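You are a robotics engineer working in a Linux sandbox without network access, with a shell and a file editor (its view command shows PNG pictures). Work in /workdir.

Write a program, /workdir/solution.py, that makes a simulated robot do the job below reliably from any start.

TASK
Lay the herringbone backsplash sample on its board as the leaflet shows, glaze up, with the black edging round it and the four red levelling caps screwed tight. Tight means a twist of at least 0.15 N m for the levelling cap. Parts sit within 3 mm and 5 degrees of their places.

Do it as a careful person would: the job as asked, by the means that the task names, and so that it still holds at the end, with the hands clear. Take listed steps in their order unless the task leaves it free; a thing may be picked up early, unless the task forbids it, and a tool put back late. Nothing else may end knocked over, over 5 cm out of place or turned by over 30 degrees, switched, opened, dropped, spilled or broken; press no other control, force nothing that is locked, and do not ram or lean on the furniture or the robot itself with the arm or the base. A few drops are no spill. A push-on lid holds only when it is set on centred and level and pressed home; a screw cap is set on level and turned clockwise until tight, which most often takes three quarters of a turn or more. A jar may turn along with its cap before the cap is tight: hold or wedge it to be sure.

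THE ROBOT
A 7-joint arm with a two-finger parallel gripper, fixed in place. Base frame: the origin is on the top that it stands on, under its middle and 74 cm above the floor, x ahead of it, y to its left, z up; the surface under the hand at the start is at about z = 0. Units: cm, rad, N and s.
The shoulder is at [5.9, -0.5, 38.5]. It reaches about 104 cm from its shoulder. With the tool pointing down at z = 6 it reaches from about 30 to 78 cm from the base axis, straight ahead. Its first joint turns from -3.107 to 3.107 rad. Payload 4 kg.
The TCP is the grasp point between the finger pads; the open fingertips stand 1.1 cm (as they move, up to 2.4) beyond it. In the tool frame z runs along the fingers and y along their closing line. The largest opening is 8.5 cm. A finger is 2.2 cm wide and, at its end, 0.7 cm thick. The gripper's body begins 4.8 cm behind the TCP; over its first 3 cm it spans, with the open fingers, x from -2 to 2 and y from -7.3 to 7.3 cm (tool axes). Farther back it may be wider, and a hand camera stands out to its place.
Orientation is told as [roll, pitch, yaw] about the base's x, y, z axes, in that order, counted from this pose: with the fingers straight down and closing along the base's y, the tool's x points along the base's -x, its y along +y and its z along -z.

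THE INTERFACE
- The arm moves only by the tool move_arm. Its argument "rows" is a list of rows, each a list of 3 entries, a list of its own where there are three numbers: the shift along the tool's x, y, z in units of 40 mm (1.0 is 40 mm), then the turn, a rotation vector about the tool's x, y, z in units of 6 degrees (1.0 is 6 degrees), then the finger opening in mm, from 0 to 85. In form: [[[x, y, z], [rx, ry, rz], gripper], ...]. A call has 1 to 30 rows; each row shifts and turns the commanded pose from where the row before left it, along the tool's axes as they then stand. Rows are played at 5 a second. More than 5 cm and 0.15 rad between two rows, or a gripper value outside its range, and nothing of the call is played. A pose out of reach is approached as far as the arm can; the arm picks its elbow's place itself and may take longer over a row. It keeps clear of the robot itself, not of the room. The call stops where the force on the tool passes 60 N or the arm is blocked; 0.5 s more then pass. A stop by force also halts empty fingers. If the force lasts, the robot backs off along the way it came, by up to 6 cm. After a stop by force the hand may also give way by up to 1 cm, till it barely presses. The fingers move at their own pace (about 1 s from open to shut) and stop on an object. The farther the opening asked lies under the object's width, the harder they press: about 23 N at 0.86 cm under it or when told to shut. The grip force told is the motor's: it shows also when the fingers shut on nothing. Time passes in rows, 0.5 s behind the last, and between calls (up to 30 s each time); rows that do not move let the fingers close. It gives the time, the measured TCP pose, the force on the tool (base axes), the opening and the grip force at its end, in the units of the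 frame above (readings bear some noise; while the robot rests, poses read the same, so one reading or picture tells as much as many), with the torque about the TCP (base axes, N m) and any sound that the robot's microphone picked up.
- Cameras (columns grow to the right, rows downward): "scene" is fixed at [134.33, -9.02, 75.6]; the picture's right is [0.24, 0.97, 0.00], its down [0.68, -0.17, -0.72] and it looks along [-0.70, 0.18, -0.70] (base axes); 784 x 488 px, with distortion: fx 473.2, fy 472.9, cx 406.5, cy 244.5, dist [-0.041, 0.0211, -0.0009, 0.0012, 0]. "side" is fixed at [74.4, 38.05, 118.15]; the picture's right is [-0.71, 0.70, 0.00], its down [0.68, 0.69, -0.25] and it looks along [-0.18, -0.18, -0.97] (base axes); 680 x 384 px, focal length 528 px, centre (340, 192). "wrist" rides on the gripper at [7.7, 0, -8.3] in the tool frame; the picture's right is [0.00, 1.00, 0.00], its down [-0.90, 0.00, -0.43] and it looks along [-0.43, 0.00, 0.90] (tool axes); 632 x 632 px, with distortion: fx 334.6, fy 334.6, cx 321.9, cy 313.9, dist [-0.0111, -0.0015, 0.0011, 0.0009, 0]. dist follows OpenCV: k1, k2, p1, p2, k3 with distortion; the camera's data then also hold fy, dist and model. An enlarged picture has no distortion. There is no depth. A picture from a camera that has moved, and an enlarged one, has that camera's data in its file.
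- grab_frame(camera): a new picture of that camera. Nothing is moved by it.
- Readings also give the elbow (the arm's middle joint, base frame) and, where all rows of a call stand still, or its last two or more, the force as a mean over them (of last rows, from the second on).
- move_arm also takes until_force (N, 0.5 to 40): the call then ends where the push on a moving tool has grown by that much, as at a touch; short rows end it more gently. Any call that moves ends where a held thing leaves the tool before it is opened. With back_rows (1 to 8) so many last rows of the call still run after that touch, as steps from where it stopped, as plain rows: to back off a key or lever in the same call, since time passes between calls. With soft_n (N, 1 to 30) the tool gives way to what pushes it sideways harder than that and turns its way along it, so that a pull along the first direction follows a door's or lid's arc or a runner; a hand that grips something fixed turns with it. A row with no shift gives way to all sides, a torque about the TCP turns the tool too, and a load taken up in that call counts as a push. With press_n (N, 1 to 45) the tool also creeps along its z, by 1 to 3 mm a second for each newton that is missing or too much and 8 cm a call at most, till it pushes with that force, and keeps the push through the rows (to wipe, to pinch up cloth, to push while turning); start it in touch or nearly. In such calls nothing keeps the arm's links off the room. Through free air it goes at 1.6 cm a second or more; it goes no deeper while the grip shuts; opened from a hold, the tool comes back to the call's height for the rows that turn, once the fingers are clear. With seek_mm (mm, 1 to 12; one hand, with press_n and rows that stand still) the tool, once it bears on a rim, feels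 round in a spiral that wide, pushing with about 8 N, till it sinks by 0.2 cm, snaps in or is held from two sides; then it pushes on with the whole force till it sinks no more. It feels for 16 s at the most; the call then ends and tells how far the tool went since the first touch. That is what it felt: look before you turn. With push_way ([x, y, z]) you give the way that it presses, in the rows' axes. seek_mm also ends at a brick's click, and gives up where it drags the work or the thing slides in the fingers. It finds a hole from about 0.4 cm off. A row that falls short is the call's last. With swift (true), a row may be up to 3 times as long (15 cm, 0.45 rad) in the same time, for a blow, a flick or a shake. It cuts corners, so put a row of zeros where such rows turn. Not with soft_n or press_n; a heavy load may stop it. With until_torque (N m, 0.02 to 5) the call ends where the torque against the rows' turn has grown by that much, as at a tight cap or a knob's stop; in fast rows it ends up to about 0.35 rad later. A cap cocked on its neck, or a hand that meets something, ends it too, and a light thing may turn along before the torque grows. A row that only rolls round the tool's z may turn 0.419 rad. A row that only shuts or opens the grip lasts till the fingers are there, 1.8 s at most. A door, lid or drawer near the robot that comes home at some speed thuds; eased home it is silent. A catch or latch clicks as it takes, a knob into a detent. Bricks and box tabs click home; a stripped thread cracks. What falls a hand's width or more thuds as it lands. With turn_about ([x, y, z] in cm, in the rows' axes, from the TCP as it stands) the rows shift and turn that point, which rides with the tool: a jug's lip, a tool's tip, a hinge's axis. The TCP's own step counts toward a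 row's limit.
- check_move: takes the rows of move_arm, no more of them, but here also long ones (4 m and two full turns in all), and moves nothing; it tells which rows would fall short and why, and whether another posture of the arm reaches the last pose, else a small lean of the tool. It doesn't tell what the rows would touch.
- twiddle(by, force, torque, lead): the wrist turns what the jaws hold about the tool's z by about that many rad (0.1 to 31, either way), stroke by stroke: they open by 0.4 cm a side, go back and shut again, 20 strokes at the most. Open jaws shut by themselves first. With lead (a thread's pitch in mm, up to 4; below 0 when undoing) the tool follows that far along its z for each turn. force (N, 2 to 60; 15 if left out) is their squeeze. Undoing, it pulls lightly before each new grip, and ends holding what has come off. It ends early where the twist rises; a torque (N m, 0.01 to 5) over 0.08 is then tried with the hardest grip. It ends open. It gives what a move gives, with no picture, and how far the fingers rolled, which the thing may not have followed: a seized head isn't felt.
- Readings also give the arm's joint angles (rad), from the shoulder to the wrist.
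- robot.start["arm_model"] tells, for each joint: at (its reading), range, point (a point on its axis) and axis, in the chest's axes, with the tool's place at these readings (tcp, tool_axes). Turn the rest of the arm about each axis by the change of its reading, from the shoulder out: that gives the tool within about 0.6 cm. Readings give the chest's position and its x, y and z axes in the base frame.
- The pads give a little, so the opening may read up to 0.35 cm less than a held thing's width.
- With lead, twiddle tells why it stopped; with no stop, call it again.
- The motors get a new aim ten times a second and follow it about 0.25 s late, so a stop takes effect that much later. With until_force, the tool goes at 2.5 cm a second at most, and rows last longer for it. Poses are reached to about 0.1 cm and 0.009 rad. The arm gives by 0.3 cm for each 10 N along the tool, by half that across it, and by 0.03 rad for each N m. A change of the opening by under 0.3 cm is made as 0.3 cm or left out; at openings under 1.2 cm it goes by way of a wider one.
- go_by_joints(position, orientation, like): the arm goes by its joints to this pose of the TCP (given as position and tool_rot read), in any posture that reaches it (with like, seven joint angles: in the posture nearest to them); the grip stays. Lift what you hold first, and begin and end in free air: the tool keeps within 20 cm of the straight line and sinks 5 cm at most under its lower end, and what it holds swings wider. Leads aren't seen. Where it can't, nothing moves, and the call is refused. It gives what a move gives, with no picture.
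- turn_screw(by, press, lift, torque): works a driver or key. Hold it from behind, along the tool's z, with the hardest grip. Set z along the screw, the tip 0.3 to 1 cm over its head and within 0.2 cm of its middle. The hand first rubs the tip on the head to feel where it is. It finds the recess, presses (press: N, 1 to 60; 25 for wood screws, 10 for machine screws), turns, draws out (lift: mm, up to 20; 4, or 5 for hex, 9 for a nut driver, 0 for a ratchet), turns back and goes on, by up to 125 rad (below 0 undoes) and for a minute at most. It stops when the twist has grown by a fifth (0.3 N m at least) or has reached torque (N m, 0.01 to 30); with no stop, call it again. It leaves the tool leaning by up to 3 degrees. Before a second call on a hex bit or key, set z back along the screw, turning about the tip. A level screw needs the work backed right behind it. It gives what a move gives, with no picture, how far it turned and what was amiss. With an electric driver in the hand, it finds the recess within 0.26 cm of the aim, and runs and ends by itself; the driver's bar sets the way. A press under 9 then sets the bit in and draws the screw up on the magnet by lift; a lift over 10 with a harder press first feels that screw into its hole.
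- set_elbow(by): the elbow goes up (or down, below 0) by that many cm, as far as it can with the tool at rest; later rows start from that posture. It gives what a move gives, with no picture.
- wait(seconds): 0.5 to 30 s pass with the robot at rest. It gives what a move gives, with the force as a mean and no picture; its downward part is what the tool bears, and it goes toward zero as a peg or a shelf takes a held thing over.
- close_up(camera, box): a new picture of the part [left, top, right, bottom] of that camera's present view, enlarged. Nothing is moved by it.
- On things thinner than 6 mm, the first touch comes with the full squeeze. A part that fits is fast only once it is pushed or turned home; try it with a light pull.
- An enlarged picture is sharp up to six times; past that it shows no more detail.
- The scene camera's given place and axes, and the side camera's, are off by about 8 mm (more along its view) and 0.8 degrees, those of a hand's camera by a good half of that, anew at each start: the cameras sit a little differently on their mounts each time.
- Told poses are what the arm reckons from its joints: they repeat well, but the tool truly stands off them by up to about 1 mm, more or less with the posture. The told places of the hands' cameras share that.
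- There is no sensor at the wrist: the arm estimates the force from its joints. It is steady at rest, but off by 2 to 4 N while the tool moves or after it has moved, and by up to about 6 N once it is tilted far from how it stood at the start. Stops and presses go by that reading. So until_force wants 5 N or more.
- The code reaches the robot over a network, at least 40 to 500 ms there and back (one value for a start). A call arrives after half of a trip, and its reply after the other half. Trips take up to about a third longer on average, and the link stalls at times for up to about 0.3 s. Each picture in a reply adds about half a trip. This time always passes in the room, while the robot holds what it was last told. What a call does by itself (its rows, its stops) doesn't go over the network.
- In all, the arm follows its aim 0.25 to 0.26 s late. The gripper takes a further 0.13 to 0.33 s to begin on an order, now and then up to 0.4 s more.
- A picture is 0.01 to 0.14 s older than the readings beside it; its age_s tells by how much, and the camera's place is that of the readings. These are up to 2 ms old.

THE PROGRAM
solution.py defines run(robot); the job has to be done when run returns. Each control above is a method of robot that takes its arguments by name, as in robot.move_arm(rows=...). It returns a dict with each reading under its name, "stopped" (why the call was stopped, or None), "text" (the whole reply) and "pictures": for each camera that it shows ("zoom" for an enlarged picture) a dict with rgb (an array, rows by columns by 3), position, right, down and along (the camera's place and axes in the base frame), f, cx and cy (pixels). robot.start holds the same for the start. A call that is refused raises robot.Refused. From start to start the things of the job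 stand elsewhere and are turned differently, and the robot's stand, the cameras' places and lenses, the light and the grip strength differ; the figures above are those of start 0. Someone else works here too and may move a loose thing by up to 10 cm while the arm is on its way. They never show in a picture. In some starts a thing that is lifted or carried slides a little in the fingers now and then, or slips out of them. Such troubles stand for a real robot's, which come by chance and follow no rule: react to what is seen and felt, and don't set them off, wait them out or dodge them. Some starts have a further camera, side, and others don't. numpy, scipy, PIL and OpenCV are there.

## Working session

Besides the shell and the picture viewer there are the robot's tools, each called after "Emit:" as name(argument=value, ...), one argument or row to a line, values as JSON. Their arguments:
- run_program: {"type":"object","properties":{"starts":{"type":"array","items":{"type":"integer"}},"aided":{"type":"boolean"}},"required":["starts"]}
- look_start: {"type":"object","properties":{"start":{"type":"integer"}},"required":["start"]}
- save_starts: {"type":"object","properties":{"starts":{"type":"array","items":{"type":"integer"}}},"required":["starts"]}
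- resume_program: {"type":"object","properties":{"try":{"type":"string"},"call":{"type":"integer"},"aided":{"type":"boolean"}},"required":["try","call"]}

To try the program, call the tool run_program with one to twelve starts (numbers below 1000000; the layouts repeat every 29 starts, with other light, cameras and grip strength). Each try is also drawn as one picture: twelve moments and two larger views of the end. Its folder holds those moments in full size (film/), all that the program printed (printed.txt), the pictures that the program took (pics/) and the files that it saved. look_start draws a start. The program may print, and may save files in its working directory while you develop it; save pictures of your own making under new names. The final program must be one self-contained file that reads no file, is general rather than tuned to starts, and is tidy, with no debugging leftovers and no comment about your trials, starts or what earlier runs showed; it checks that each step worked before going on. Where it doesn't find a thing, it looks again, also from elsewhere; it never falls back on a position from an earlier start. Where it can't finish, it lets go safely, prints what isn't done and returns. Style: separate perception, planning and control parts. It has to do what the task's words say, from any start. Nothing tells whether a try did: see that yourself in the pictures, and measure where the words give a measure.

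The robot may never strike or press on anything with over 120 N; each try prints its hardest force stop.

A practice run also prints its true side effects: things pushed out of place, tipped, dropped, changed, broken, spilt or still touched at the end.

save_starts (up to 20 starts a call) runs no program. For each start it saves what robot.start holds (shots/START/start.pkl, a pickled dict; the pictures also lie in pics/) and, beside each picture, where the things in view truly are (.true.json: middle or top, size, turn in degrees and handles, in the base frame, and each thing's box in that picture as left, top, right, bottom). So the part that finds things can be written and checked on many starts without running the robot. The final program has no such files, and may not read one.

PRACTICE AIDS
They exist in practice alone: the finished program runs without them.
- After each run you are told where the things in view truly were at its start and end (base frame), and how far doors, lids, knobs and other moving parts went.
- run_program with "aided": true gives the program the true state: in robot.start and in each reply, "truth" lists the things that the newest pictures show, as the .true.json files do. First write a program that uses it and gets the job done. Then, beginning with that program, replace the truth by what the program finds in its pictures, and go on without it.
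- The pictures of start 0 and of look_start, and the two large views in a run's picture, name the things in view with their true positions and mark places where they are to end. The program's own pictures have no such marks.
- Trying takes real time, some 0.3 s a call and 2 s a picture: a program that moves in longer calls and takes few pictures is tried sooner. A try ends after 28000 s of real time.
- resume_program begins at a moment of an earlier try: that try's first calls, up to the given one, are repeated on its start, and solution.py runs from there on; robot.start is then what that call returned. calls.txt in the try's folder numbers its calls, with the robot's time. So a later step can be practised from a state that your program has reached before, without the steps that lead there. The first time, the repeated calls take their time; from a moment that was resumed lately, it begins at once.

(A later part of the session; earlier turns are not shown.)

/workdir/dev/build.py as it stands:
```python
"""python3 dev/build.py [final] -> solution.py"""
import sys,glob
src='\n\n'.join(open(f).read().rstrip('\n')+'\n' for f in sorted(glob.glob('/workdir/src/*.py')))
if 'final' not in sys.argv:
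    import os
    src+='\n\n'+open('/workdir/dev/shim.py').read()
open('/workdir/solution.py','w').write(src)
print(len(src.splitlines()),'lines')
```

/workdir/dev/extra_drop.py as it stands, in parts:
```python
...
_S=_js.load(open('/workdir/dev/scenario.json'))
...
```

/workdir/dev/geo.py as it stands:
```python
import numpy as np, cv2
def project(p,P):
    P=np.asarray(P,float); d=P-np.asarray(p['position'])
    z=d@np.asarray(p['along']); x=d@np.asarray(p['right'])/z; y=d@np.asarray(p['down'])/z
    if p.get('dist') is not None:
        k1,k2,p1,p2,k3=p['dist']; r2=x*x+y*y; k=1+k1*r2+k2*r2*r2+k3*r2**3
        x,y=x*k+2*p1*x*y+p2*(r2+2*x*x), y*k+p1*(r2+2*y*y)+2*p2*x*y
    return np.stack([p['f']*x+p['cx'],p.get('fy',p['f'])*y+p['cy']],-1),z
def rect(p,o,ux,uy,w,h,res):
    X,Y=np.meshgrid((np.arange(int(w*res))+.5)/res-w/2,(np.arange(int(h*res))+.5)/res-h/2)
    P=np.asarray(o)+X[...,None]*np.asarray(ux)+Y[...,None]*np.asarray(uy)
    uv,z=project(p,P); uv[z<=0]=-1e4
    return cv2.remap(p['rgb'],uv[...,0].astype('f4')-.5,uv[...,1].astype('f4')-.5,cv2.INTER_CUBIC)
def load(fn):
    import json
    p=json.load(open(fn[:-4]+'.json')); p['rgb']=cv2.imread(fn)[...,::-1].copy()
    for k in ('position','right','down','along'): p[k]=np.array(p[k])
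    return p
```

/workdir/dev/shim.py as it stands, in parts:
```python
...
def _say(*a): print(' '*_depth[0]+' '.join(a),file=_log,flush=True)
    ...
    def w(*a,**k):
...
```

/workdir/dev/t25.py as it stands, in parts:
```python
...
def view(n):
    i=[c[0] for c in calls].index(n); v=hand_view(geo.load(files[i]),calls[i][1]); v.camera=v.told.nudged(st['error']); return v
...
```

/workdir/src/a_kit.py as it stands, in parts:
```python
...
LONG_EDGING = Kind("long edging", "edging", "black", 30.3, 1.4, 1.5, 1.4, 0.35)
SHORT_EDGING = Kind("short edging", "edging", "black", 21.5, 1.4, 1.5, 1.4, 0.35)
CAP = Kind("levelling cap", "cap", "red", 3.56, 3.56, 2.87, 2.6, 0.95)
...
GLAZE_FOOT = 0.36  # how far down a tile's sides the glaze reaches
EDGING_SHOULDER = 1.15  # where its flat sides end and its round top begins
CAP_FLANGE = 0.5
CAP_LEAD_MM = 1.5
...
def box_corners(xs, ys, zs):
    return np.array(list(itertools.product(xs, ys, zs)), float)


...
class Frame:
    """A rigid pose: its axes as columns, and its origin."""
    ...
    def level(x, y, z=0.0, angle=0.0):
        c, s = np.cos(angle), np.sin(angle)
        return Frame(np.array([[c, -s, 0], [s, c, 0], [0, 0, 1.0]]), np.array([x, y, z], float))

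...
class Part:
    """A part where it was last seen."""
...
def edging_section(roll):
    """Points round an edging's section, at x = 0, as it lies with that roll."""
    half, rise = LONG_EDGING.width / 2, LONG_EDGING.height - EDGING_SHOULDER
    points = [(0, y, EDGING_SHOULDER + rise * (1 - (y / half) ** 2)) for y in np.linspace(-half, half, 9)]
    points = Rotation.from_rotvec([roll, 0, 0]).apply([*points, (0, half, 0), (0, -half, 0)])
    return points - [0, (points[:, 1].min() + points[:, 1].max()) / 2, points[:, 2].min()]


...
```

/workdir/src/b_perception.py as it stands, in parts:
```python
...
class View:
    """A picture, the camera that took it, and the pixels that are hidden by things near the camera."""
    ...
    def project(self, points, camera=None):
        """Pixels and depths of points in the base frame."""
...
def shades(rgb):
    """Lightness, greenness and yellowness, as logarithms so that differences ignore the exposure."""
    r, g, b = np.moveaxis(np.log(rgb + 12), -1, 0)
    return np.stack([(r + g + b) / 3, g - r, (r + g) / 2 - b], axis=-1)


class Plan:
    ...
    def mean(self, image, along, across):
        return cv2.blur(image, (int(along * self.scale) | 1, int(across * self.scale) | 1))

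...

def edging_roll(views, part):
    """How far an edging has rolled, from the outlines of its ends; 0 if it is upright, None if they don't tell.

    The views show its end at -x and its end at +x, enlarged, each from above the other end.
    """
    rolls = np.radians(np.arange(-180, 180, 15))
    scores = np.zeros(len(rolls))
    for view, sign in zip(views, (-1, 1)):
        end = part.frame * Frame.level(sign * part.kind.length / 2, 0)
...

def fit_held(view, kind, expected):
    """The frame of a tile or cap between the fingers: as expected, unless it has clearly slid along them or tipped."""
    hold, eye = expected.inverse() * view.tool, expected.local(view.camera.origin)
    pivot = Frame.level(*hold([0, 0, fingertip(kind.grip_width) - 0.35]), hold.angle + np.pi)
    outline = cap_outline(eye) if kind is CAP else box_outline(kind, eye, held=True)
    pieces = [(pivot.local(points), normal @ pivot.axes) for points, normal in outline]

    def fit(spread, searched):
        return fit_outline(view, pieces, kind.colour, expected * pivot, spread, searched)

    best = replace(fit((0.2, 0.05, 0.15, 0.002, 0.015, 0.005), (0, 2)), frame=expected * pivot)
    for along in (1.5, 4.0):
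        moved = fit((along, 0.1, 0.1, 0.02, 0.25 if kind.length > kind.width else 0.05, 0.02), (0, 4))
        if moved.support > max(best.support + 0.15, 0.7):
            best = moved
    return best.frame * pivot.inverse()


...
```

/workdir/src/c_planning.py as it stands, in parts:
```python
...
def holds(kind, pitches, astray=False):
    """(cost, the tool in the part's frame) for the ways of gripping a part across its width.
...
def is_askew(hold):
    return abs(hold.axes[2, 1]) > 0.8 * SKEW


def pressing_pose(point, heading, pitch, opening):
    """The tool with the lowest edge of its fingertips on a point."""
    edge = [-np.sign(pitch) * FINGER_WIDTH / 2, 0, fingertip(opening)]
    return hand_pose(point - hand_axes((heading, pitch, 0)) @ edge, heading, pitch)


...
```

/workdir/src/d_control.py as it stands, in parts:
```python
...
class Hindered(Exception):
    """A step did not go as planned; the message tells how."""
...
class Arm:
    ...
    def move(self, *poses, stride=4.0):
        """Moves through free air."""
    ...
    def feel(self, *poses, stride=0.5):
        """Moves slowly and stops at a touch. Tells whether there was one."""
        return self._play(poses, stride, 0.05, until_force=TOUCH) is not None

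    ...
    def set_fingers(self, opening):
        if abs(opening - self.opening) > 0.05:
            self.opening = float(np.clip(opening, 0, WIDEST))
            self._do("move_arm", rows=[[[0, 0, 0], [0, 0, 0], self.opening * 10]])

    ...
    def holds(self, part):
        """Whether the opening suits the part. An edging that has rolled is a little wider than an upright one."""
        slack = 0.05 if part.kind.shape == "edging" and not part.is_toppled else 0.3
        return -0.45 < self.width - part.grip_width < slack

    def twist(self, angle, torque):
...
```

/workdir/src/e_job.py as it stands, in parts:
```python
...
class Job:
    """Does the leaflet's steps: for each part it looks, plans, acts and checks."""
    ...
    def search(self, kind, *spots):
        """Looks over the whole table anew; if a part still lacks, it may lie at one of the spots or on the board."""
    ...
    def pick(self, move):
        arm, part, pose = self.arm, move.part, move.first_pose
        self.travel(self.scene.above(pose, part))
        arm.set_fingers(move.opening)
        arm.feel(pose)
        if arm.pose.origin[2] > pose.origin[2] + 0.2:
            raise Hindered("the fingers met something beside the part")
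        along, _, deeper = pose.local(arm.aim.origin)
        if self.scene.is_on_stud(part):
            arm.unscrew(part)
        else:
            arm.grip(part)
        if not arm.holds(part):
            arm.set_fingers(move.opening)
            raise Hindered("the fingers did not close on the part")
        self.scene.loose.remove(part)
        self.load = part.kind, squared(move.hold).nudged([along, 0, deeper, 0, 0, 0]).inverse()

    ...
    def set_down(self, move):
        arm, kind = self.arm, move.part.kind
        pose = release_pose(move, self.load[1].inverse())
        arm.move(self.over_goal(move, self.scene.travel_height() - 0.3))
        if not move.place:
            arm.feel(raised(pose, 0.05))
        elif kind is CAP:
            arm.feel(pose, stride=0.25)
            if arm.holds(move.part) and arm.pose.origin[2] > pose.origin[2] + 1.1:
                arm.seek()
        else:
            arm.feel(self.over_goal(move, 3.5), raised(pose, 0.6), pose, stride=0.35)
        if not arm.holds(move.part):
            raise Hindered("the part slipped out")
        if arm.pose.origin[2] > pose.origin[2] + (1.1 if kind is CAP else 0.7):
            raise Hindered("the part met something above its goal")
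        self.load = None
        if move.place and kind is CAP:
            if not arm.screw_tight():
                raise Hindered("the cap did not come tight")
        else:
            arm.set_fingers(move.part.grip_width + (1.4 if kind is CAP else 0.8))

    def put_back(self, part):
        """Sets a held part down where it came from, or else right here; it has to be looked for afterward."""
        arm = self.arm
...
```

View /workdir/dev/o.png

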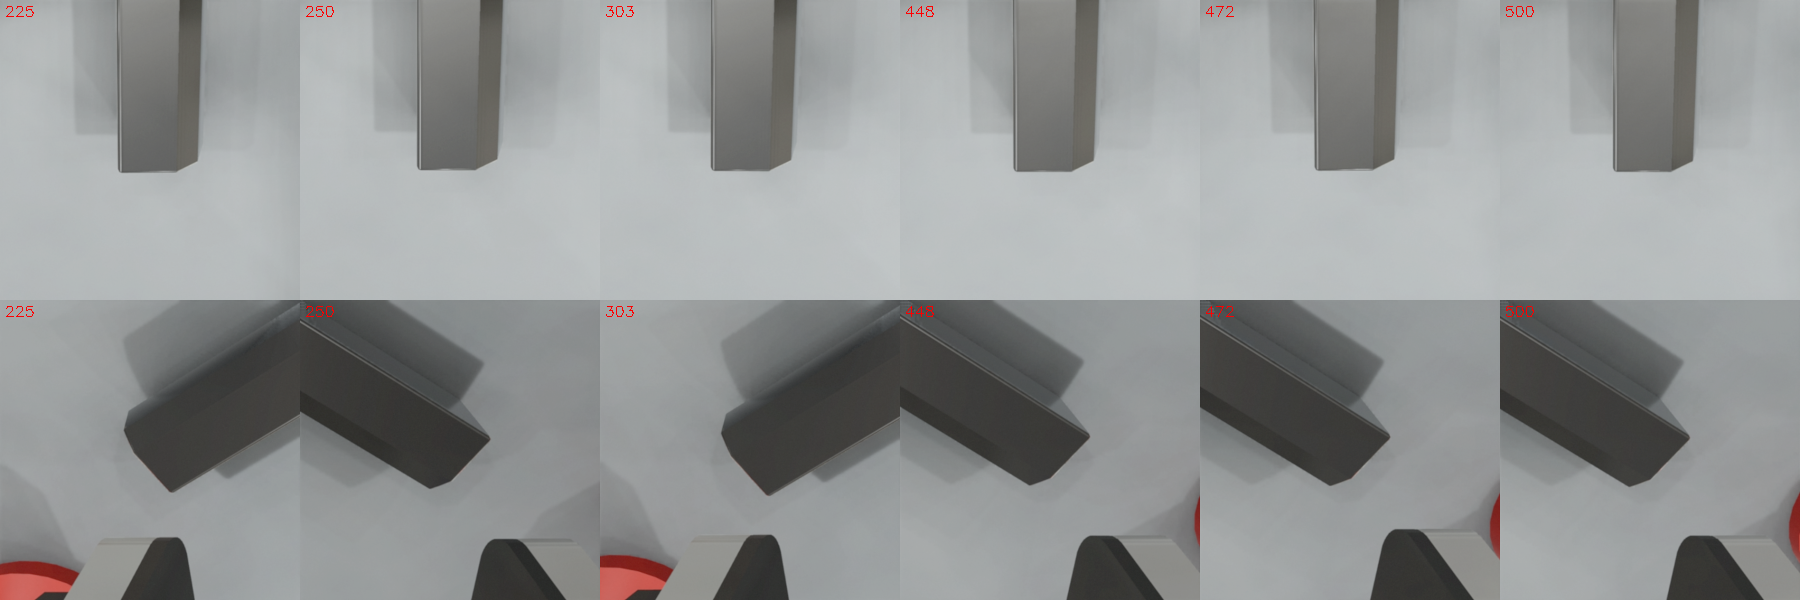

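```bash
cd /workdir && cat dev/lib.py | head -40; python3 - <<'EOF'
import glob,re,collections
for d in sorted(glob.glob('runs/01[6-9]*')+glob.glob('runs/023*')):
    try: L=open(d+'/log.txt').read().split('\n')
    except: continue
    ws=[]
    for i,l in enumerate(L):
        if '> hover' in l and 'edging' in l:
            for m in L[i-3:i+5]:
                g=re.search(r' w(1\.\d+) q3',m)
                if g: ws.append(g.group(1))
    print(d,dict(collections.Counter(ws)))
EOF
```

```text
import glob,sys,time
sys.path.insert(0,'/workdir/dev')
for _f in sorted(glob.glob('/workdir/src/*.py')): exec(compile(open(_f).read(),_f,'exec'))
import geo,truth
NAMES={'white tile':WHITE,'green tile':GREEN,'white half tile':WHITE_HALF,'green half tile':GREEN_HALF,'long black edging':LONG_EDGING,'short black edging':SHORT_EDGING}
def true_parts(s):
    out=[]
    for t in truth.things(s%29):
        if t['name'] in NAMES: out.append(Part(NAMES[t['name']],Frame.level(*t['centre'][:2],0,np.radians(t['yaw']))))
    return out
def true_board(s):
    t=[t for t in truth.things(s%29) if 'board' in t['name']][0]
    return Frame.level(*t['centre'][:2],0,np.radians(t['yaw']))*Frame.level(*-RIM_MIDDLE)
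def hand_view(p,opening=8.5):
    v=View(p)
    mount=Frame(np.column_stack([[0,1,0],[-.9029,0,-.4298],[-.4298,0,.9029]]),np.array([7.7,0,-8.35]))
    v.tool=v.told*mount.inverse()
    return v.without(*[v.tool(s) for s in hand_solids(opening)])
def fs(f): return '(%.2f %.2f %.2f | %.1f)'%(*f.origin,np.degrees(f.angle))
import pickle,re,os
def run_views(run):
    """n -> View (calibrated, hand masked) for the wrist pictures of a run"""
    d=f'/workdir/runs/{run}'; st=sorted(glob.glob(d+'/stock*.pkl')); err=pickle.load(open(st[0],'rb'))['error'] if st else np.zeros(6)
    calls=[(int(m[1]),float(m[2])) for m in re.finditer(r'#(\d+) pic wrist w([\d.]+)',open(d+'/log.txt').read())]
    files=[f for f in sorted(glob.glob(d+'/pics/*_wrist.png'),key=lambda f:int(os.path.basename(f).split('_')[0])) if not os.path.basename(f).startswith('000')]
    class Lazy(dict):
        def __missing__(self,n):
            i=[c[0] for c in calls].index(n); v=hand_view(geo.load(files[i]),calls[i][1]); v.camera=v.told.nudged(err); v.n=n; return v
    L=Lazy(); L.ns=[c[0] for c in calls]; L.widths=dict(calls); assert len(files)==len(calls),(len(files),len(calls)); return L
def stock(run):
    s=pickle.load(open(sorted(glob.glob(f'/workdir/runs/{run}/stock*.pkl'),key=lambda f:int(re.findall(r'\d+',f)[-1]))[0],'rb'))
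    K={k.name:k for k in (*TILES,LONG_EDGING,SHORT_EDGING,CAP)}
    return Frame(**s['board']),Frame(**s['leaflet']),[Part(K[n],Frame(**f)) for n,f in s['loose']],s
def draw_fit(view,kind,frame,size=300,pad=1.2):
    eye=frame.local(view.camera.origin); P=cap_outline(eye) if kind is CAP else box_outline(kind,eye)
    c=view.project(frame(part_corners(kind,pad)))[0]; lo,hi=c.min(0),c.max(0); z=size/(hi-lo).max()
    M=np.array([[z,0,-lo[0]*z],[0,z,-lo[1]*z]]); im=view.rgb*(0.6+0.4*(view.open[...,None]>0))
    im=cv2.warpAffine(im.astype(np.uint8)[...,::-1].copy(),M,(size,size),flags=cv2.INTER_CUBIC)
    for pts,_ in P:
        for u in view.project(frame(pts[[0,3,6]]))[0]: cv2.circle(im,tuple(np.rint((u-lo)*z).astype(int).tolist()),1,(255,0,255),-1)
runs/016_start1170 {}
runs/017_start2031 {'1.40': 9}
runs/017_start2040 {'1.39': 9}
runs/017_start2052 {'1.40': 9}
runs/017_start2055 {'1.40': 9}
runs/018_start2902 {'1.41': 9}
runs/018_start2903 {'1.40': 10}
runs/018_start2904 {'1.40': 9}
runs/018_start2905 {'1.39': 10}
runs/018_start2906 {'1.40': 9}
runs/018_start2907 {'1.39': 10}
runs/019_start2908 {'1.40': 9}
runs/019_start2909 {'1.41': 9}
runs/019_start2910 {'1.41': 10}
runs/019_start2911 {'1.40': 9}
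runs/019_start2912 {'1.41': 9}
runs/019_start2933 {'1.40': 9}
runs/023_start2913 {'1.40': 9}
runs/023_start2914 {'1.39': 8, '1.49': 3}
runs/023_start2915 {'1.40': 6, '1.44': 3}
runs/023_start2916 {'1.40': 10}
runs/023_start2917 {'1.41': 8, '1.56': 3}
runs/023_start2918 {'1.41': 10}
runs/023_start2919 {'1.40': 9}
runs/023_start2920 {'1.40': 9}
```

```bash
cd /workdir && grep -B8 -A12 -m1 "w1.44" runs/023_start2915/log.txt | cut -c1-190; sed -n 300,378p src/c_planning.py
```

```text
  > update  view351
 = measure -> True 
 = next_move  -> LAY short edging(14.38 56.33 -0.00|37.8) hold<-2.10 -0.39 2.96 h0.00 p-0.00 r0.16> o2.8 -> (43.98 29.02 1.60|45.0) c16.1 
 > carry  LAY short edging(14.38 56.33 -0.00|37.8) hold<-2.10 -0.39 2.96 h0.00 p-0.00 r0.16> o2.8 -> (43.98 29.02 1.60|45.0) c16.1
  > pick  LAY short edging(14.38 56.33 -0.00|37.8) hold<-2.10 -0.39 2.96 h0.00 p-0.00 r0.16> o2.8 -> (43.98 29.02 1.60|45.0) c16.1
   #352 move_ t596 <12.92 54.77 8.12 h0.65 p-0.01 r0.16> F[-1.4, -3.7, -0.7] M-0.04 w8.46 q3 -0.27 q7 -0.87  
   #353 move_ t598 <13.00 54.73 8.12 h0.65 p-0.01 r0.16> F[-2.1, -1.4, -1.6] M-0.07 w2.77 q3 -0.27 q7 -0.86  
   #354 move_ t601 <12.88 54.77 2.94 h0.65 p-0.01 r0.16> F[-1.8, -0.8, 2.3] M0.17 w2.77 q3 -0.25 q7 -0.86  
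   #355 move_ t602 <12.89 54.76 2.93 h0.65 p-0.01 r0.16> F[-1.4, -0.6, 2.2] M0.18 w1.44 q3 -0.25 q7 -0.86  
  > hover  LAY short edging(14.38 56.33 -0.00|37.8) hold<-2.10 -0.39 2.96 h0.00 p-0.00 r0.16> o2.8 -> (43.98 29.02 1.60|45.0) c16.1
   #356 move_ t603 <12.90 54.76 8.19 h0.65 p-0.01 r0.16> F[-0.6, -0.1, -2.0] M-0.05 w1.44 q3 -0.27 q7 -0.85  
   #357 move_ t607 <42.41 27.43 8.17 h0.78 p-0.01 r0.00> F[-1.5, -0.9, -1.0] M0.00 w1.44 q3 -0.28 q7 -0.24  
   #358 pic wrist w1.44
    = fit_board view358 (54.35 19.10 0.00|135.0) 0.500 -> Fit(54.35 19.10 0.00|135.0) s0.00/0.00 
   = board_is_at  -> True 
  > set_down  LAY short edging(14.38 56.33 -0.00|37.8) hold<-2.10 -0.39 2.96 h0.00 p-0.00 r0.16> o2.8 -> (43.98 29.02 1.60|45.0) c16.1
   #359 move_ t608 <42.50 27.54 7.83 h0.79 p0.00 r0.00> F[-1.9, -1.6, 1.6] M-0.07 w1.44 q3 -0.28 q7 -0.23  
   #360 move_ t610 <42.48 27.57 5.13 h0.79 p0.00 r0.00> F[-0.3, -2.5, 1.7] M0.03 w1.44 q3 -0.25 q7 -0.25  
   #361 move_ t611 <42.49 27.57 5.14 h0.79 p0.00 r0.00> F[0.1, -2.1, 2.1] M0.03 w2.22 q3 -0.25 q7 -0.25  
  > check  short edging(43.98 29.02 1.60|45.0) short edging at (14.4, 0.2) on the board
   > touch  short edging(43.98 29.02 1.60|45.0) short edging at (14.4, 0.2) on the board -0.330
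    """Small steps that take a tile from where it lies to its cell, and then once round it."""
    turn = min((wrap(target.angle + QUARTER * count - frame.angle) for count in range(4)), key=abs)
    start, end = np.array([*frame.origin[:2], frame.angle]), np.array([*target.origin[:2], frame.angle + turn])
    count = max(np.linalg.norm(end[:2] - start[:2]) / 0.4, abs(turn) / 0.06)
    way = [Frame.level(x, y, 0, angle) for x, y, angle in np.linspace(start, end, int(count) + 2)]
    ring = ((0.2, 0.2), (-0.2, 0.2), (-0.2, -0.2), (0.2, -0.2), (0, 0))
    way += [way[-1] * Frame.level(x, y) for x, y in ring]
    return [after * before.inverse() for before, after in zip(way, way[1:])]


def edging_nudges(onward, inward):
    """Small steps that take an edging off the rim and then, in a zigzag, along its slot."""
    steps = [0.2 * inward] + [0.35 * onward + 0.25 * sign * inward for sign in (0, -1, 1, -1, 1, 0, 0, 0)]
    return [Frame.level(*step) for step in steps]


class Planner:
    """Chooses grips, ways and viewpoints that the arm can reach without touching anything."""

    def __init__(self, linkage, scene):
        self.linkage, self.scene = linkage, scene

    def clearance(self, rows, opening, load=None):
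        """How far the arm and a held (kind, frame in the tool's) stay from tall things; -9 out of reach."""
        rows = np.atleast_2d(rows)
        axes, balls = hand_axes(rows[:, 3:]), hand_balls(opening)
        if load:
            kind, frame = load
            stretch, radius = (kind.length - kind.width) / 2, 0.6 * kind.width
            middles = frame([(x, 0, kind.height / 2) for x in np.linspace(-stretch, stretch, 15)])
            balls = np.vstack([balls, np.column_stack([middles, np.full(15, radius)])])
        easy, links = self.linkage.links(rows, axes[:, :, 2])
        centres = rows[:, None, :3] + np.einsum("nij,bj->nbi", axes, balls[:, :3])
        gaps = [leaflet_distance(self.scene.leaflet, centres) - balls[:, 3],
                leaflet_distance(self.scene.leaflet, links) - 5.5,
                np.linalg.norm(centres[..., :2] - self.linkage.shoulder[:2], axis=-1) - 7.5 - balls[:, 3]]
        if self.scene.table:
            clutter = prism_distance(self.scene.table.clutter_distance(centres), centres[..., 2] - CLUTTER_HEIGHT)
            gaps.append(np.maximum(clutter - balls[:, 3] + CLEARANCE, LEAST_CLEARANCE + 0.01))
        return np.where(easy, np.concatenate(gaps, axis=1).min(axis=1), -9.0)

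    def strain(self, poses, opening, lift=6.0):
        """What it costs to work at each pose and to rise from it; infinite where that can't be done."""
        rows = np.array([coordinates(pose) for pose in poses])
        gap = np.minimum(self.clearance(rows, opening), self.clearance(rows + [0, 0, lift, 0, 0, 0], opening))
        twist = np.abs(rows[:, 3] - np.arctan2(rows[:, 1], rows[:, 0]))
        cost = twist + 6 * np.maximum(twist - 1.7, 0) + np.maximum(4 - gap, 0) + 25 * (gap < CLEARANCE)
        return np.where(gap >= LEAST_CLEARANCE, cost, np.inf)

    def body_is_clear(self, pose, part, opening):
        """Whether the hand behind its fingers stays off the table, the board and the other parts."""
        body = hand_balls(opening)
        body = body[body[:, 2] < -2]
        centres = pose(body[:, :3])
        return (np.minimum(self.scene.low_distance(centres, part), centres[:, 2]) - body[:, 3]).min() > 0.2

    def finger_room(self, pose, part):
        """The room beside the fingers as they hold the part; none if the hand's body meets something low."""
        if not self.body_is_clear(pose, part, part.grip_width):
            return 0.0
        for room in (1.4, 1.0, 0.7, 0.5):
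            fingers = np.vstack([finger_points(part.grip_width + 2 * out, (0, 0.8, 1.6, 2.4, 3.2))
                                 for out in (0, room / 2, room)])
            if self.scene.low_distance(pose(fingers), part).min() > 0:
                return room
        return 0.0

    def grips(self, part, pitches):
        """(cost, hold, opening) for the grips that suit the part where it lies, the best first."""
        costs, ways = zip(*ways_to_hold(part, pitches))
        costs = costs + 5 * part.failures * np.random.default_rng(part.failures).random(len(costs))
        costs += self.strain([part.frame * hold for hold in ways], part.grip_width + 1.4)
        for index in np.argsort(costs)[:np.isfinite(costs).sum()]:
            room = self.finger_room(part.frame * ways[index], part)
            if room:
                yield costs[index] + 3 * (1.4 - room), ways[index], part.grip_width + room

    def laying(self, part, place):
        """The best move that takes the part straight to its place, or None."""
```

```bash
cd /workdir && python3 - <<'EOF'
import re
def sub(path,old,new):
    s=open(path).read(); assert s.count(old)==1,(path,old,s.count(old)); open(path,'w').write(s.replace(old,new))
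sub('src/a_kit.py','''EDGING_SHOULDER = 1.15  # where its flat sides end and its round top begins
''','''EDGING_SHOULDER = 1.15  # the height at which the contour of its rounded top shows
EDGING_PROFILE = ((0.7, 0), (0.7, 1.0), (0.495, 1.354), (0, 1.5), (-0.495, 1.354), (-0.7, 1.0), (-0.7, 0))
EDGING_ROLLS = np.radians([0, 90, -90, 120, -120, 163.6, -163.6])  # with which it lies on one of its faces
''')
sub('src/a_kit.py','''    half, rise = LONG_EDGING.width / 2, LONG_EDGING.height - EDGING_SHOULDER
    points = [(0, y, EDGING_SHOULDER + rise * (1 - (y / half) ** 2)) for y in np.linspace(-half, half, 9)]
    points = Rotation.from_rotvec([roll, 0, 0]).apply([*points, (0, half, 0), (0, -half, 0)])
''','''    points = Rotation.from_rotvec([roll, 0, 0]).apply([(0, y, z) for y, z in EDGING_PROFILE])
''')
s=open('src/b_perception.py').read()
a=s.index('def edging_roll('); b=s.index('def fit_held(')
s=s[:a]+'''def end_matches(view, edging, sign):
    """For each roll, how well the outline of an edging's far end lies on the edges in an enlarged view of it."""
    end = edging.frame * Frame.level(sign * edging.kind.length / 2, 0)
    scale = view.focal[0] / view.project(end.origin)[1]
    light = cv2.GaussianBlur(shades(view.rgb)[..., 0], (0, 0), 0.02 * scale)
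    slopes = np.dstack([cv2.Sobel(light, cv2.CV_32F, *order) for order in ((1, 0), (0, 1))]) * scale / 8
    shifts = box_corners(*[np.arange(-0.7, 0.71, 0.02)] * 2, (0,))[:, None, :2] * scale
    for roll in EDGING_ROLLS:
        section = edging_section(roll)
        corners = view.project(end(np.vstack([section, section - [sign * 0.6, 0, 0]])))[0]
        hull = cv2.convexHull(corners.astype(np.float32), returnPoints=False)[:, 0]
        points, normals = [], []
        for first, second in zip(hull, np.roll(hull, -1)):
            if min(first, second) < len(section):
                side = corners[second] - corners[first]
                count = int(round(np.linalg.norm(side) / scale / 0.04))
                points += [corners[first] + side * (step + 0.5) / count for step in range(count)]
                normals += [side[::-1] * [1, -1] / np.linalg.norm(side)] * count
        found = cv2.remap(slopes, (shifts + points).astype(np.float32), None, cv2.INTER_LINEAR)
        strength = np.abs((found * normals).sum(axis=2))
        yield (strength / (strength + 1.5)).mean(axis=1).max()


def edging_roll(views, edging):
    """How far an edging has rolled, from views of its end at -x and of its end at +x; None if they don't tell."""
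    scores = np.mean([list(end_matches(view, edging, sign)) for view, sign in zip(views, (-1, 1))], axis=0)
    return EDGING_ROLLS[np.argmax(scores)] if scores.max() > 0.3 else None


'''+s[b:]
open('src/b_perception.py','w').write(s)
EOF
cat > dev/t28.py <<'EOF'
from lib import *
def load(f):
    d=pickle.load(open(f,'rb')); vs=[]
    for x in d['views']:
        v=View.__new__(View)
        for k,val in x.items(): setattr(v,k,Frame(**val) if isinstance(val,dict) else val.astype(np.float32) if k=='rgb' else val)
        vs.append(v)
    return vs,Part(SHORT_EDGING if d['length']<25 else LONG_EDGING,Frame(**d['frame']))
np.set_printoptions(precision=2,suppress=True,linewidth=200)
if __name__=='__main__':
  for run in sys.argv[1:]:
    for f in sorted(glob.glob(run+'/roll*.pkl'),key=lambda f:int(re.findall(r'roll(\d+)',f)[0])):
        vs,p=load(f); s=np.array([list(end_matches(v,p,g)) for v,g in zip(vs,(-1,1))]); m=s.mean(0); o=np.sort(m)
        print(f.split('/')[-1],s[0],s[1],np.degrees(EDGING_ROLLS[m.argmax()]).round(),'margin %.2f'%(o[-1]-o[-2]))
EOF
cd dev && python3 t28.py ../runs/024_start2917
```

```text
roll34.pkl [0.51 0.44 0.54 0.52 0.86 0.43 0.47] [0.69 0.64 0.57 0.6  0.8  0.58 0.48] -120.0 margin 0.23
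roll47.pkl [0.88 0.6  0.57 0.47 0.48 0.48 0.49] [0.86 0.66 0.63 0.49 0.49 0.53 0.49] 0.0 margin 0.24
roll71.pkl [0.77 0.61 0.85 0.43 0.45 0.56 0.43] [0.72 0.55 0.83 0.47 0.51 0.53 0.44] -90.0 margin 0.09
roll97.pkl [0.57 0.54 0.51 0.87 0.58 0.45 0.47] [0.59 0.59 0.51 0.83 0.48 0.48 0.46] 120.0 margin 0.27
roll123.pkl [0.78 0.84 0.52 0.43 0.4  0.43 0.5 ] [0.71 0.88 0.7  0.61 0.48 0.53 0.71] 90.0 margin 0.11
roll149.pkl [0.79 0.85 0.51 0.42 0.4  0.43 0.51] [0.71 0.88 0.7  0.6  0.48 0.52 0.7 ] 90.0 margin 0.12
roll175.pkl [0.79 0.83 0.5  0.41 0.4  0.42 0.52] [0.71 0.88 0.7  0.61 0.48 0.53 0.69] 90.0 margin 0.11
roll200.pkl [0.78 0.83 0.52 0.42 0.39 0.42 0.5 ] [0.71 0.88 0.7  0.61 0.49 0.53 0.69] 90.0 margin 0.11
roll225.pkl [0.78 0.82 0.5  0.41 0.41 0.42 0.51] [0.7  0.88 0.7  0.6  0.48 0.53 0.7 ] 90.0 margin 0.10
roll250.pkl [0.79 0.83 0.51 0.42 0.39 0.43 0.49] [0.73 0.84 0.52 0.49 0.43 0.53 0.49] 90.0 margin 0.07
roll303.pkl [0.78 0.83 0.51 0.42 0.39 0.43 0.49] [0.71 0.89 0.7  0.61 0.49 0.51 0.71] 90.0 margin 0.11
roll327.pkl [0.77 0.83 0.49 0.42 0.39 0.42 0.49] [0.73 0.83 0.53 0.5  0.45 0.53 0.49] 90.0 margin 0.08
roll352.pkl [0.77 0.83 0.5  0.43 0.38 0.41 0.49] [0.74 0.84 0.53 0.48 0.44 0.44 0.5 ] 90.0 margin 0.09
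roll376.pkl [0.77 0.83 0.51 0.42 0.39 0.41 0.5 ] [0.74 0.84 0.52 0.48 0.45 0.54 0.49] 90.0 margin 0.07
roll400.pkl [0.77 0.82 0.5  0.42 0.39 0.41 0.5 ] [0.73 0.85 0.52 0.48 0.45 0.52 0.51] 90.0 margin 0.09
roll424.pkl [0.76 0.82 0.5  0.41 0.39 0.41 0.5 ] [0.75 0.84 0.53 0.5  0.45 0.53 0.5 ] 90.0 margin 0.07
roll448.pkl [0.77 0.82 0.5  0.41 0.39 0.42 0.48] [0.74 0.85 0.52 0.49 0.44 0.53 0.5 ] 90.0 margin 0.08
roll472.pkl [0.76 0.81 0.49 0.41 0.41 0.41 0.51] [0.73 0.84 0.53 0.48 0.45 0.53 0.51] 90.0 margin 0.08
roll500.pkl [0.77 0.81 0.5  0.42 0.39 0.42 0.48] [0.73 0.84 0.53 0.48 0.44 0.53 0.5 ] 90.0 margin 0.08
roll523.pkl [0.79 0.84 0.51 0.43 0.4  0.42 0.53] [0.72 0.83 0.53 0.49 0.45 0.54 0.52] 90.0 margin 0.08
```

```bash
cd /workdir && python3 - <<'EOF'
def sub(path,old,new):
    s=open(path).read(); assert s.count(old)==1,(path,old,s.count(old)); open(path,'w').write(s.replace(old,new))
sub('src/b_perception.py','''        points, normals = [], []
        for first, second in zip(hull, np.roll(hull, -1)):''','''        points, ways = [], []
        for first, second in zip(hull, np.roll(hull, -1)):''')
sub('src/b_perception.py','''                normals += [side[::-1] * [1, -1] / np.linalg.norm(side)] * count
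        found = cv2.remap(slopes, (shifts + points).astype(np.float32), None, cv2.INTER_LINEAR)
        strength = np.abs((found * normals).sum(axis=2))
''','''                ways += [complex(*side) / np.linalg.norm(side)] * count
        found = cv2.remap(slopes, (shifts + points).astype(np.float32), None, cv2.INTER_LINEAR) @ [1, 1j] / ways
        strength = np.maximum(np.abs(found.imag) - 3 * np.abs(found.real), 0)
''')
EOF
cd dev && python3 t28.py ../runs/024_start2917
```

```text
roll34.pkl [0.3  0.26 0.37 0.33 0.77 0.24 0.24] [0.43 0.36 0.3  0.32 0.66 0.36 0.32] -120.0 margin 0.35
roll47.pkl [0.79 0.36 0.36 0.27 0.29 0.29 0.27] [0.78 0.46 0.41 0.31 0.32 0.35 0.29] 0.0 margin 0.37
roll71.pkl [0.58 0.43 0.74 0.16 0.26 0.38 0.24] [0.52 0.44 0.74 0.27 0.25 0.36 0.36] -90.0 margin 0.19
roll97.pkl [0.31 0.35 0.25 0.78 0.34 0.3  0.25] [0.34 0.45 0.24 0.72 0.3  0.29 0.34] 120.0 margin 0.35
roll123.pkl [0.54 0.74 0.37 0.24 0.16 0.27 0.3 ] [0.47 0.8  0.46 0.37 0.22 0.38 0.56] 90.0 margin 0.26
roll149.pkl [0.6  0.78 0.38 0.24 0.15 0.27 0.31] [0.46 0.81 0.46 0.39 0.22 0.38 0.55] 90.0 margin 0.26
roll175.pkl [0.6  0.73 0.36 0.24 0.16 0.26 0.32] [0.47 0.8  0.46 0.39 0.21 0.37 0.54] 90.0 margin 0.24
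roll200.pkl [0.56 0.74 0.35 0.24 0.16 0.26 0.31] [0.47 0.79 0.46 0.38 0.21 0.37 0.54] 90.0 margin 0.25
roll225.pkl [0.6  0.72 0.35 0.24 0.16 0.26 0.32] [0.47 0.8  0.45 0.39 0.21 0.37 0.55] 90.0 margin 0.23
roll250.pkl [0.6  0.73 0.35 0.24 0.16 0.28 0.3 ] [0.55 0.76 0.35 0.24 0.22 0.39 0.32] 90.0 margin 0.17
roll303.pkl [0.6  0.72 0.35 0.24 0.16 0.28 0.3 ] [0.47 0.8  0.45 0.39 0.23 0.36 0.54] 90.0 margin 0.22
roll327.pkl [0.58 0.74 0.34 0.23 0.16 0.27 0.3 ] [0.53 0.75 0.35 0.24 0.22 0.39 0.33] 90.0 margin 0.19
roll352.pkl [0.56 0.75 0.36 0.24 0.16 0.26 0.31] [0.53 0.77 0.35 0.24 0.23 0.36 0.33] 90.0 margin 0.21
roll376.pkl [0.56 0.73 0.37 0.23 0.15 0.26 0.32] [0.54 0.76 0.36 0.24 0.23 0.4  0.34] 90.0 margin 0.20
roll400.pkl [0.56 0.74 0.37 0.24 0.16 0.25 0.32] [0.53 0.77 0.36 0.25 0.23 0.38 0.33] 90.0 margin 0.21
roll424.pkl [0.54 0.72 0.37 0.24 0.15 0.25 0.32] [0.55 0.76 0.35 0.24 0.24 0.39 0.34] 90.0 margin 0.20
roll448.pkl [0.55 0.73 0.38 0.25 0.16 0.27 0.3 ] [0.54 0.77 0.35 0.24 0.23 0.38 0.34] 90.0 margin 0.21
roll472.pkl [0.52 0.7  0.4  0.23 0.16 0.25 0.32] [0.52 0.76 0.35 0.24 0.23 0.39 0.32] 90.0 margin 0.21
roll500.pkl [0.53 0.7  0.41 0.25 0.16 0.27 0.29] [0.53 0.76 0.35 0.24 0.22 0.38 0.32] 90.0 margin 0.20
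roll523.pkl [0.55 0.76 0.44 0.24 0.17 0.26 0.36] [0.51 0.73 0.35 0.24 0.21 0.39 0.33] 90.0 margin 0.21
```

```bash
cd /workdir && python3 - <<'EOF'
def sub(path,old,new):
    s=open(path).read(); assert s.count(old)==1,(path,old,s.count(old)); open(path,'w').write(s.replace(old,new))
sub('src/b_perception.py','if scores.max() > 0.3 else None','if scores.max() > 0.4 else None')
sub('src/d_control.py','''        """Whether the opening suits the part. An edging that has rolled is a little wider than an upright one."""
        slack = 0.05 if part.kind.shape == "edging" and not part.is_toppled else 0.3
        return -0.45 < self.width - part.grip_width < slack
''','''        return -0.45 < self.width - part.grip_width < 0.3
''')
sub('src/c_planning.py','''def pressing_pose(''','''def feels_rolled(part, hold, width):
    """Whether an edging that was thought upright is as wide between the fingers as only a rolled one is."""
    return part.kind.shape == "edging" and not part.is_toppled and width > part.kind.width + 0.05 + abs(hold.axes[2, 1])


def pressing_pose(''')
sub('src/e_job.py','''        if not arm.holds(part):
            arm.set_fingers(move.opening)
            raise Hindered("the fingers did not close on the part")
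''','''        rolled = feels_rolled(part, move.hold, arm.width)
        if rolled or not arm.holds(part):
            part.astray |= rolled
            arm.set_fingers(move.opening)
            raise Hindered("the part did not lie between the fingers as it should")
''')
sub('src/e_job.py','''            arm.set_fingers(move.part.grip_width + (1.4 if kind is CAP else 0.8))
''','''            arm.set_fingers(move.part.grip_width + (1.4 if kind is CAP else 0.8))
        if is_askew(move.hold):  # the lower finger must not lift the edging's raised side
            arm.feel(Frame.level(*arm.aim.axes[:2, 2] * -2.5, 0.1) * arm.aim)
''')
EOF
grep -n "is_askew" src/*.py
```

```text
src/c_planning.py:239:def is_askew(hold):
src/c_planning.py:256:    roll = 0.0 if is_askew(hold) else np.arcsin(hold.axes[2, 1])
src/c_planning.py:262:    if is_askew(hold):
src/e_job.py:326:        if is_askew(move.hold):  # the lower finger must not lift the edging's raised side
```

```bash
cd /workdir && cat >> dev/extra_drop.py <<'EOF'
_mr0=Job.measure_roll
def _mr(self,e):
    r=_mr0(self,e); q=_S.get('rolls')
    if q:
        v=q.pop(0)
        if v is not None: _say('FAKED roll',str(v)); return v
    return r
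Job.measure_roll=_mr
EOF
cp dev/extra_drop.py dev/extra.py; echo '{"base":"023_start2917","laid":13,"upto":15,"strays":[[34.85,33.1,51.6]],"faults":{},"rolls":[null,1.57]}' > dev/scenario.json; python3 dev/build.py
```

```text
2399 lines
```

Emit:
resume_program(
  try="023_start2917",
  call=385,
)

```text
start 2917: the program ran to its end; ended at 1218 s after 230 calls; force stops 0; side effects: none; picture: runs/025_start2917/film.png
truly, at the start (base frame, cm): tile sample board middle [54.9, 17.4, 2.1], turned 135.0 degrees; white half tile middle [47.3, 42.0, 0.5], turned 139.0 degrees; white tile middle [82.7, 10.0, 0.5], turned 81.0 degrees; white tile middle [89.8, -0.2, 0.5], turned 157.0 degrees; white tile middle [75.4, 1.9, 0.5], turned 137.0 degrees; white tile middle [90.1, -17.9, 0.5], turned 128.0 degrees; white half tile middle [38.8, 30.9, 0.5], turned -42.0 degrees; green tile middle [69.7, -2.6, 0.5], turned 138.0 degrees; green half tile middle [58.9, 37.4, 0.5], turned -122.0 degrees; green tile middle [75.2, -15.1, 0.5], turned 144.0 degrees; green tile middle [62.3, -8.2, 0.5], turned 138.0 degrees; green half tile middle [21.9, 22.6, 0.5], turned 94.0 degrees; green tile middle [64.6, -23.6, 0.5], turned -145.0 degrees; short black edging middle [27.2, 39.4, 0.8], turned 141.0 degrees; short black edging middle [6.8, 45.9, 0.8], turned -56.0 degrees; long black edging middle [21.2, 45.0, 0.8], turned 140.0 degrees
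truly, at the end (base frame, cm): tile sample board middle [54.9, 17.4, 2.1], turned 135.0 degrees; white half tile middle [61.4, 23.8, 2.1], turned 135.0 degrees; white tile middle [55.6, 25.6, 2.1], turned 45.0 degrees; white tile middle [55.6, 10.4, 2.1], turned -135.0 degrees; white tile middle [63.2, 10.4, 2.1], turned -135.0 degrees; white tile middle [48.0, 25.7, 2.1], turned -135.0 degrees; white half tile middle [49.9, 12.3, 2.1], turned -47.0 degrees; green tile middle [59.5, 18.0, 2.1], turned 135.0 degrees; green half tile middle [53.7, 31.4, 2.1], turned -135.0 degrees; green tile middle [67.1, 18.0, 2.1], turned 134.0 degrees; green tile middle [44.1, 18.0, 2.1], turned 135.0 degrees; green half tile middle [57.5, 4.6, 2.1], turned 135.0 degrees; green tile middle [51.8, 18.0, 2.1], turned 135.0 degrees; short black edging middle [29.6, 36.5, 0.7], turned -49.0 degrees; short black edging middle [6.8, 45.9, 0.8], turned -56.0 degrees; long black edging middle [47.3, 9.7, 2.4], turned 45.0 degrees
Stopped: short edging at (-14.4, 0.2) on the board: the part did not lie between the fingers as it should
Not done: short edging at (-14.4, 0.2) on the board
Not done: short edging at (14.4, 0.2) on the board
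Not done: levelling cap at (-8.1, 5.4) on the board
Not done: levelling cap at (8.1, 5.4) on the board
Not done: levelling cap at (-8.1, -5.4) on the board
Not done: levelling cap at (8.1, -5.4) on the board
```

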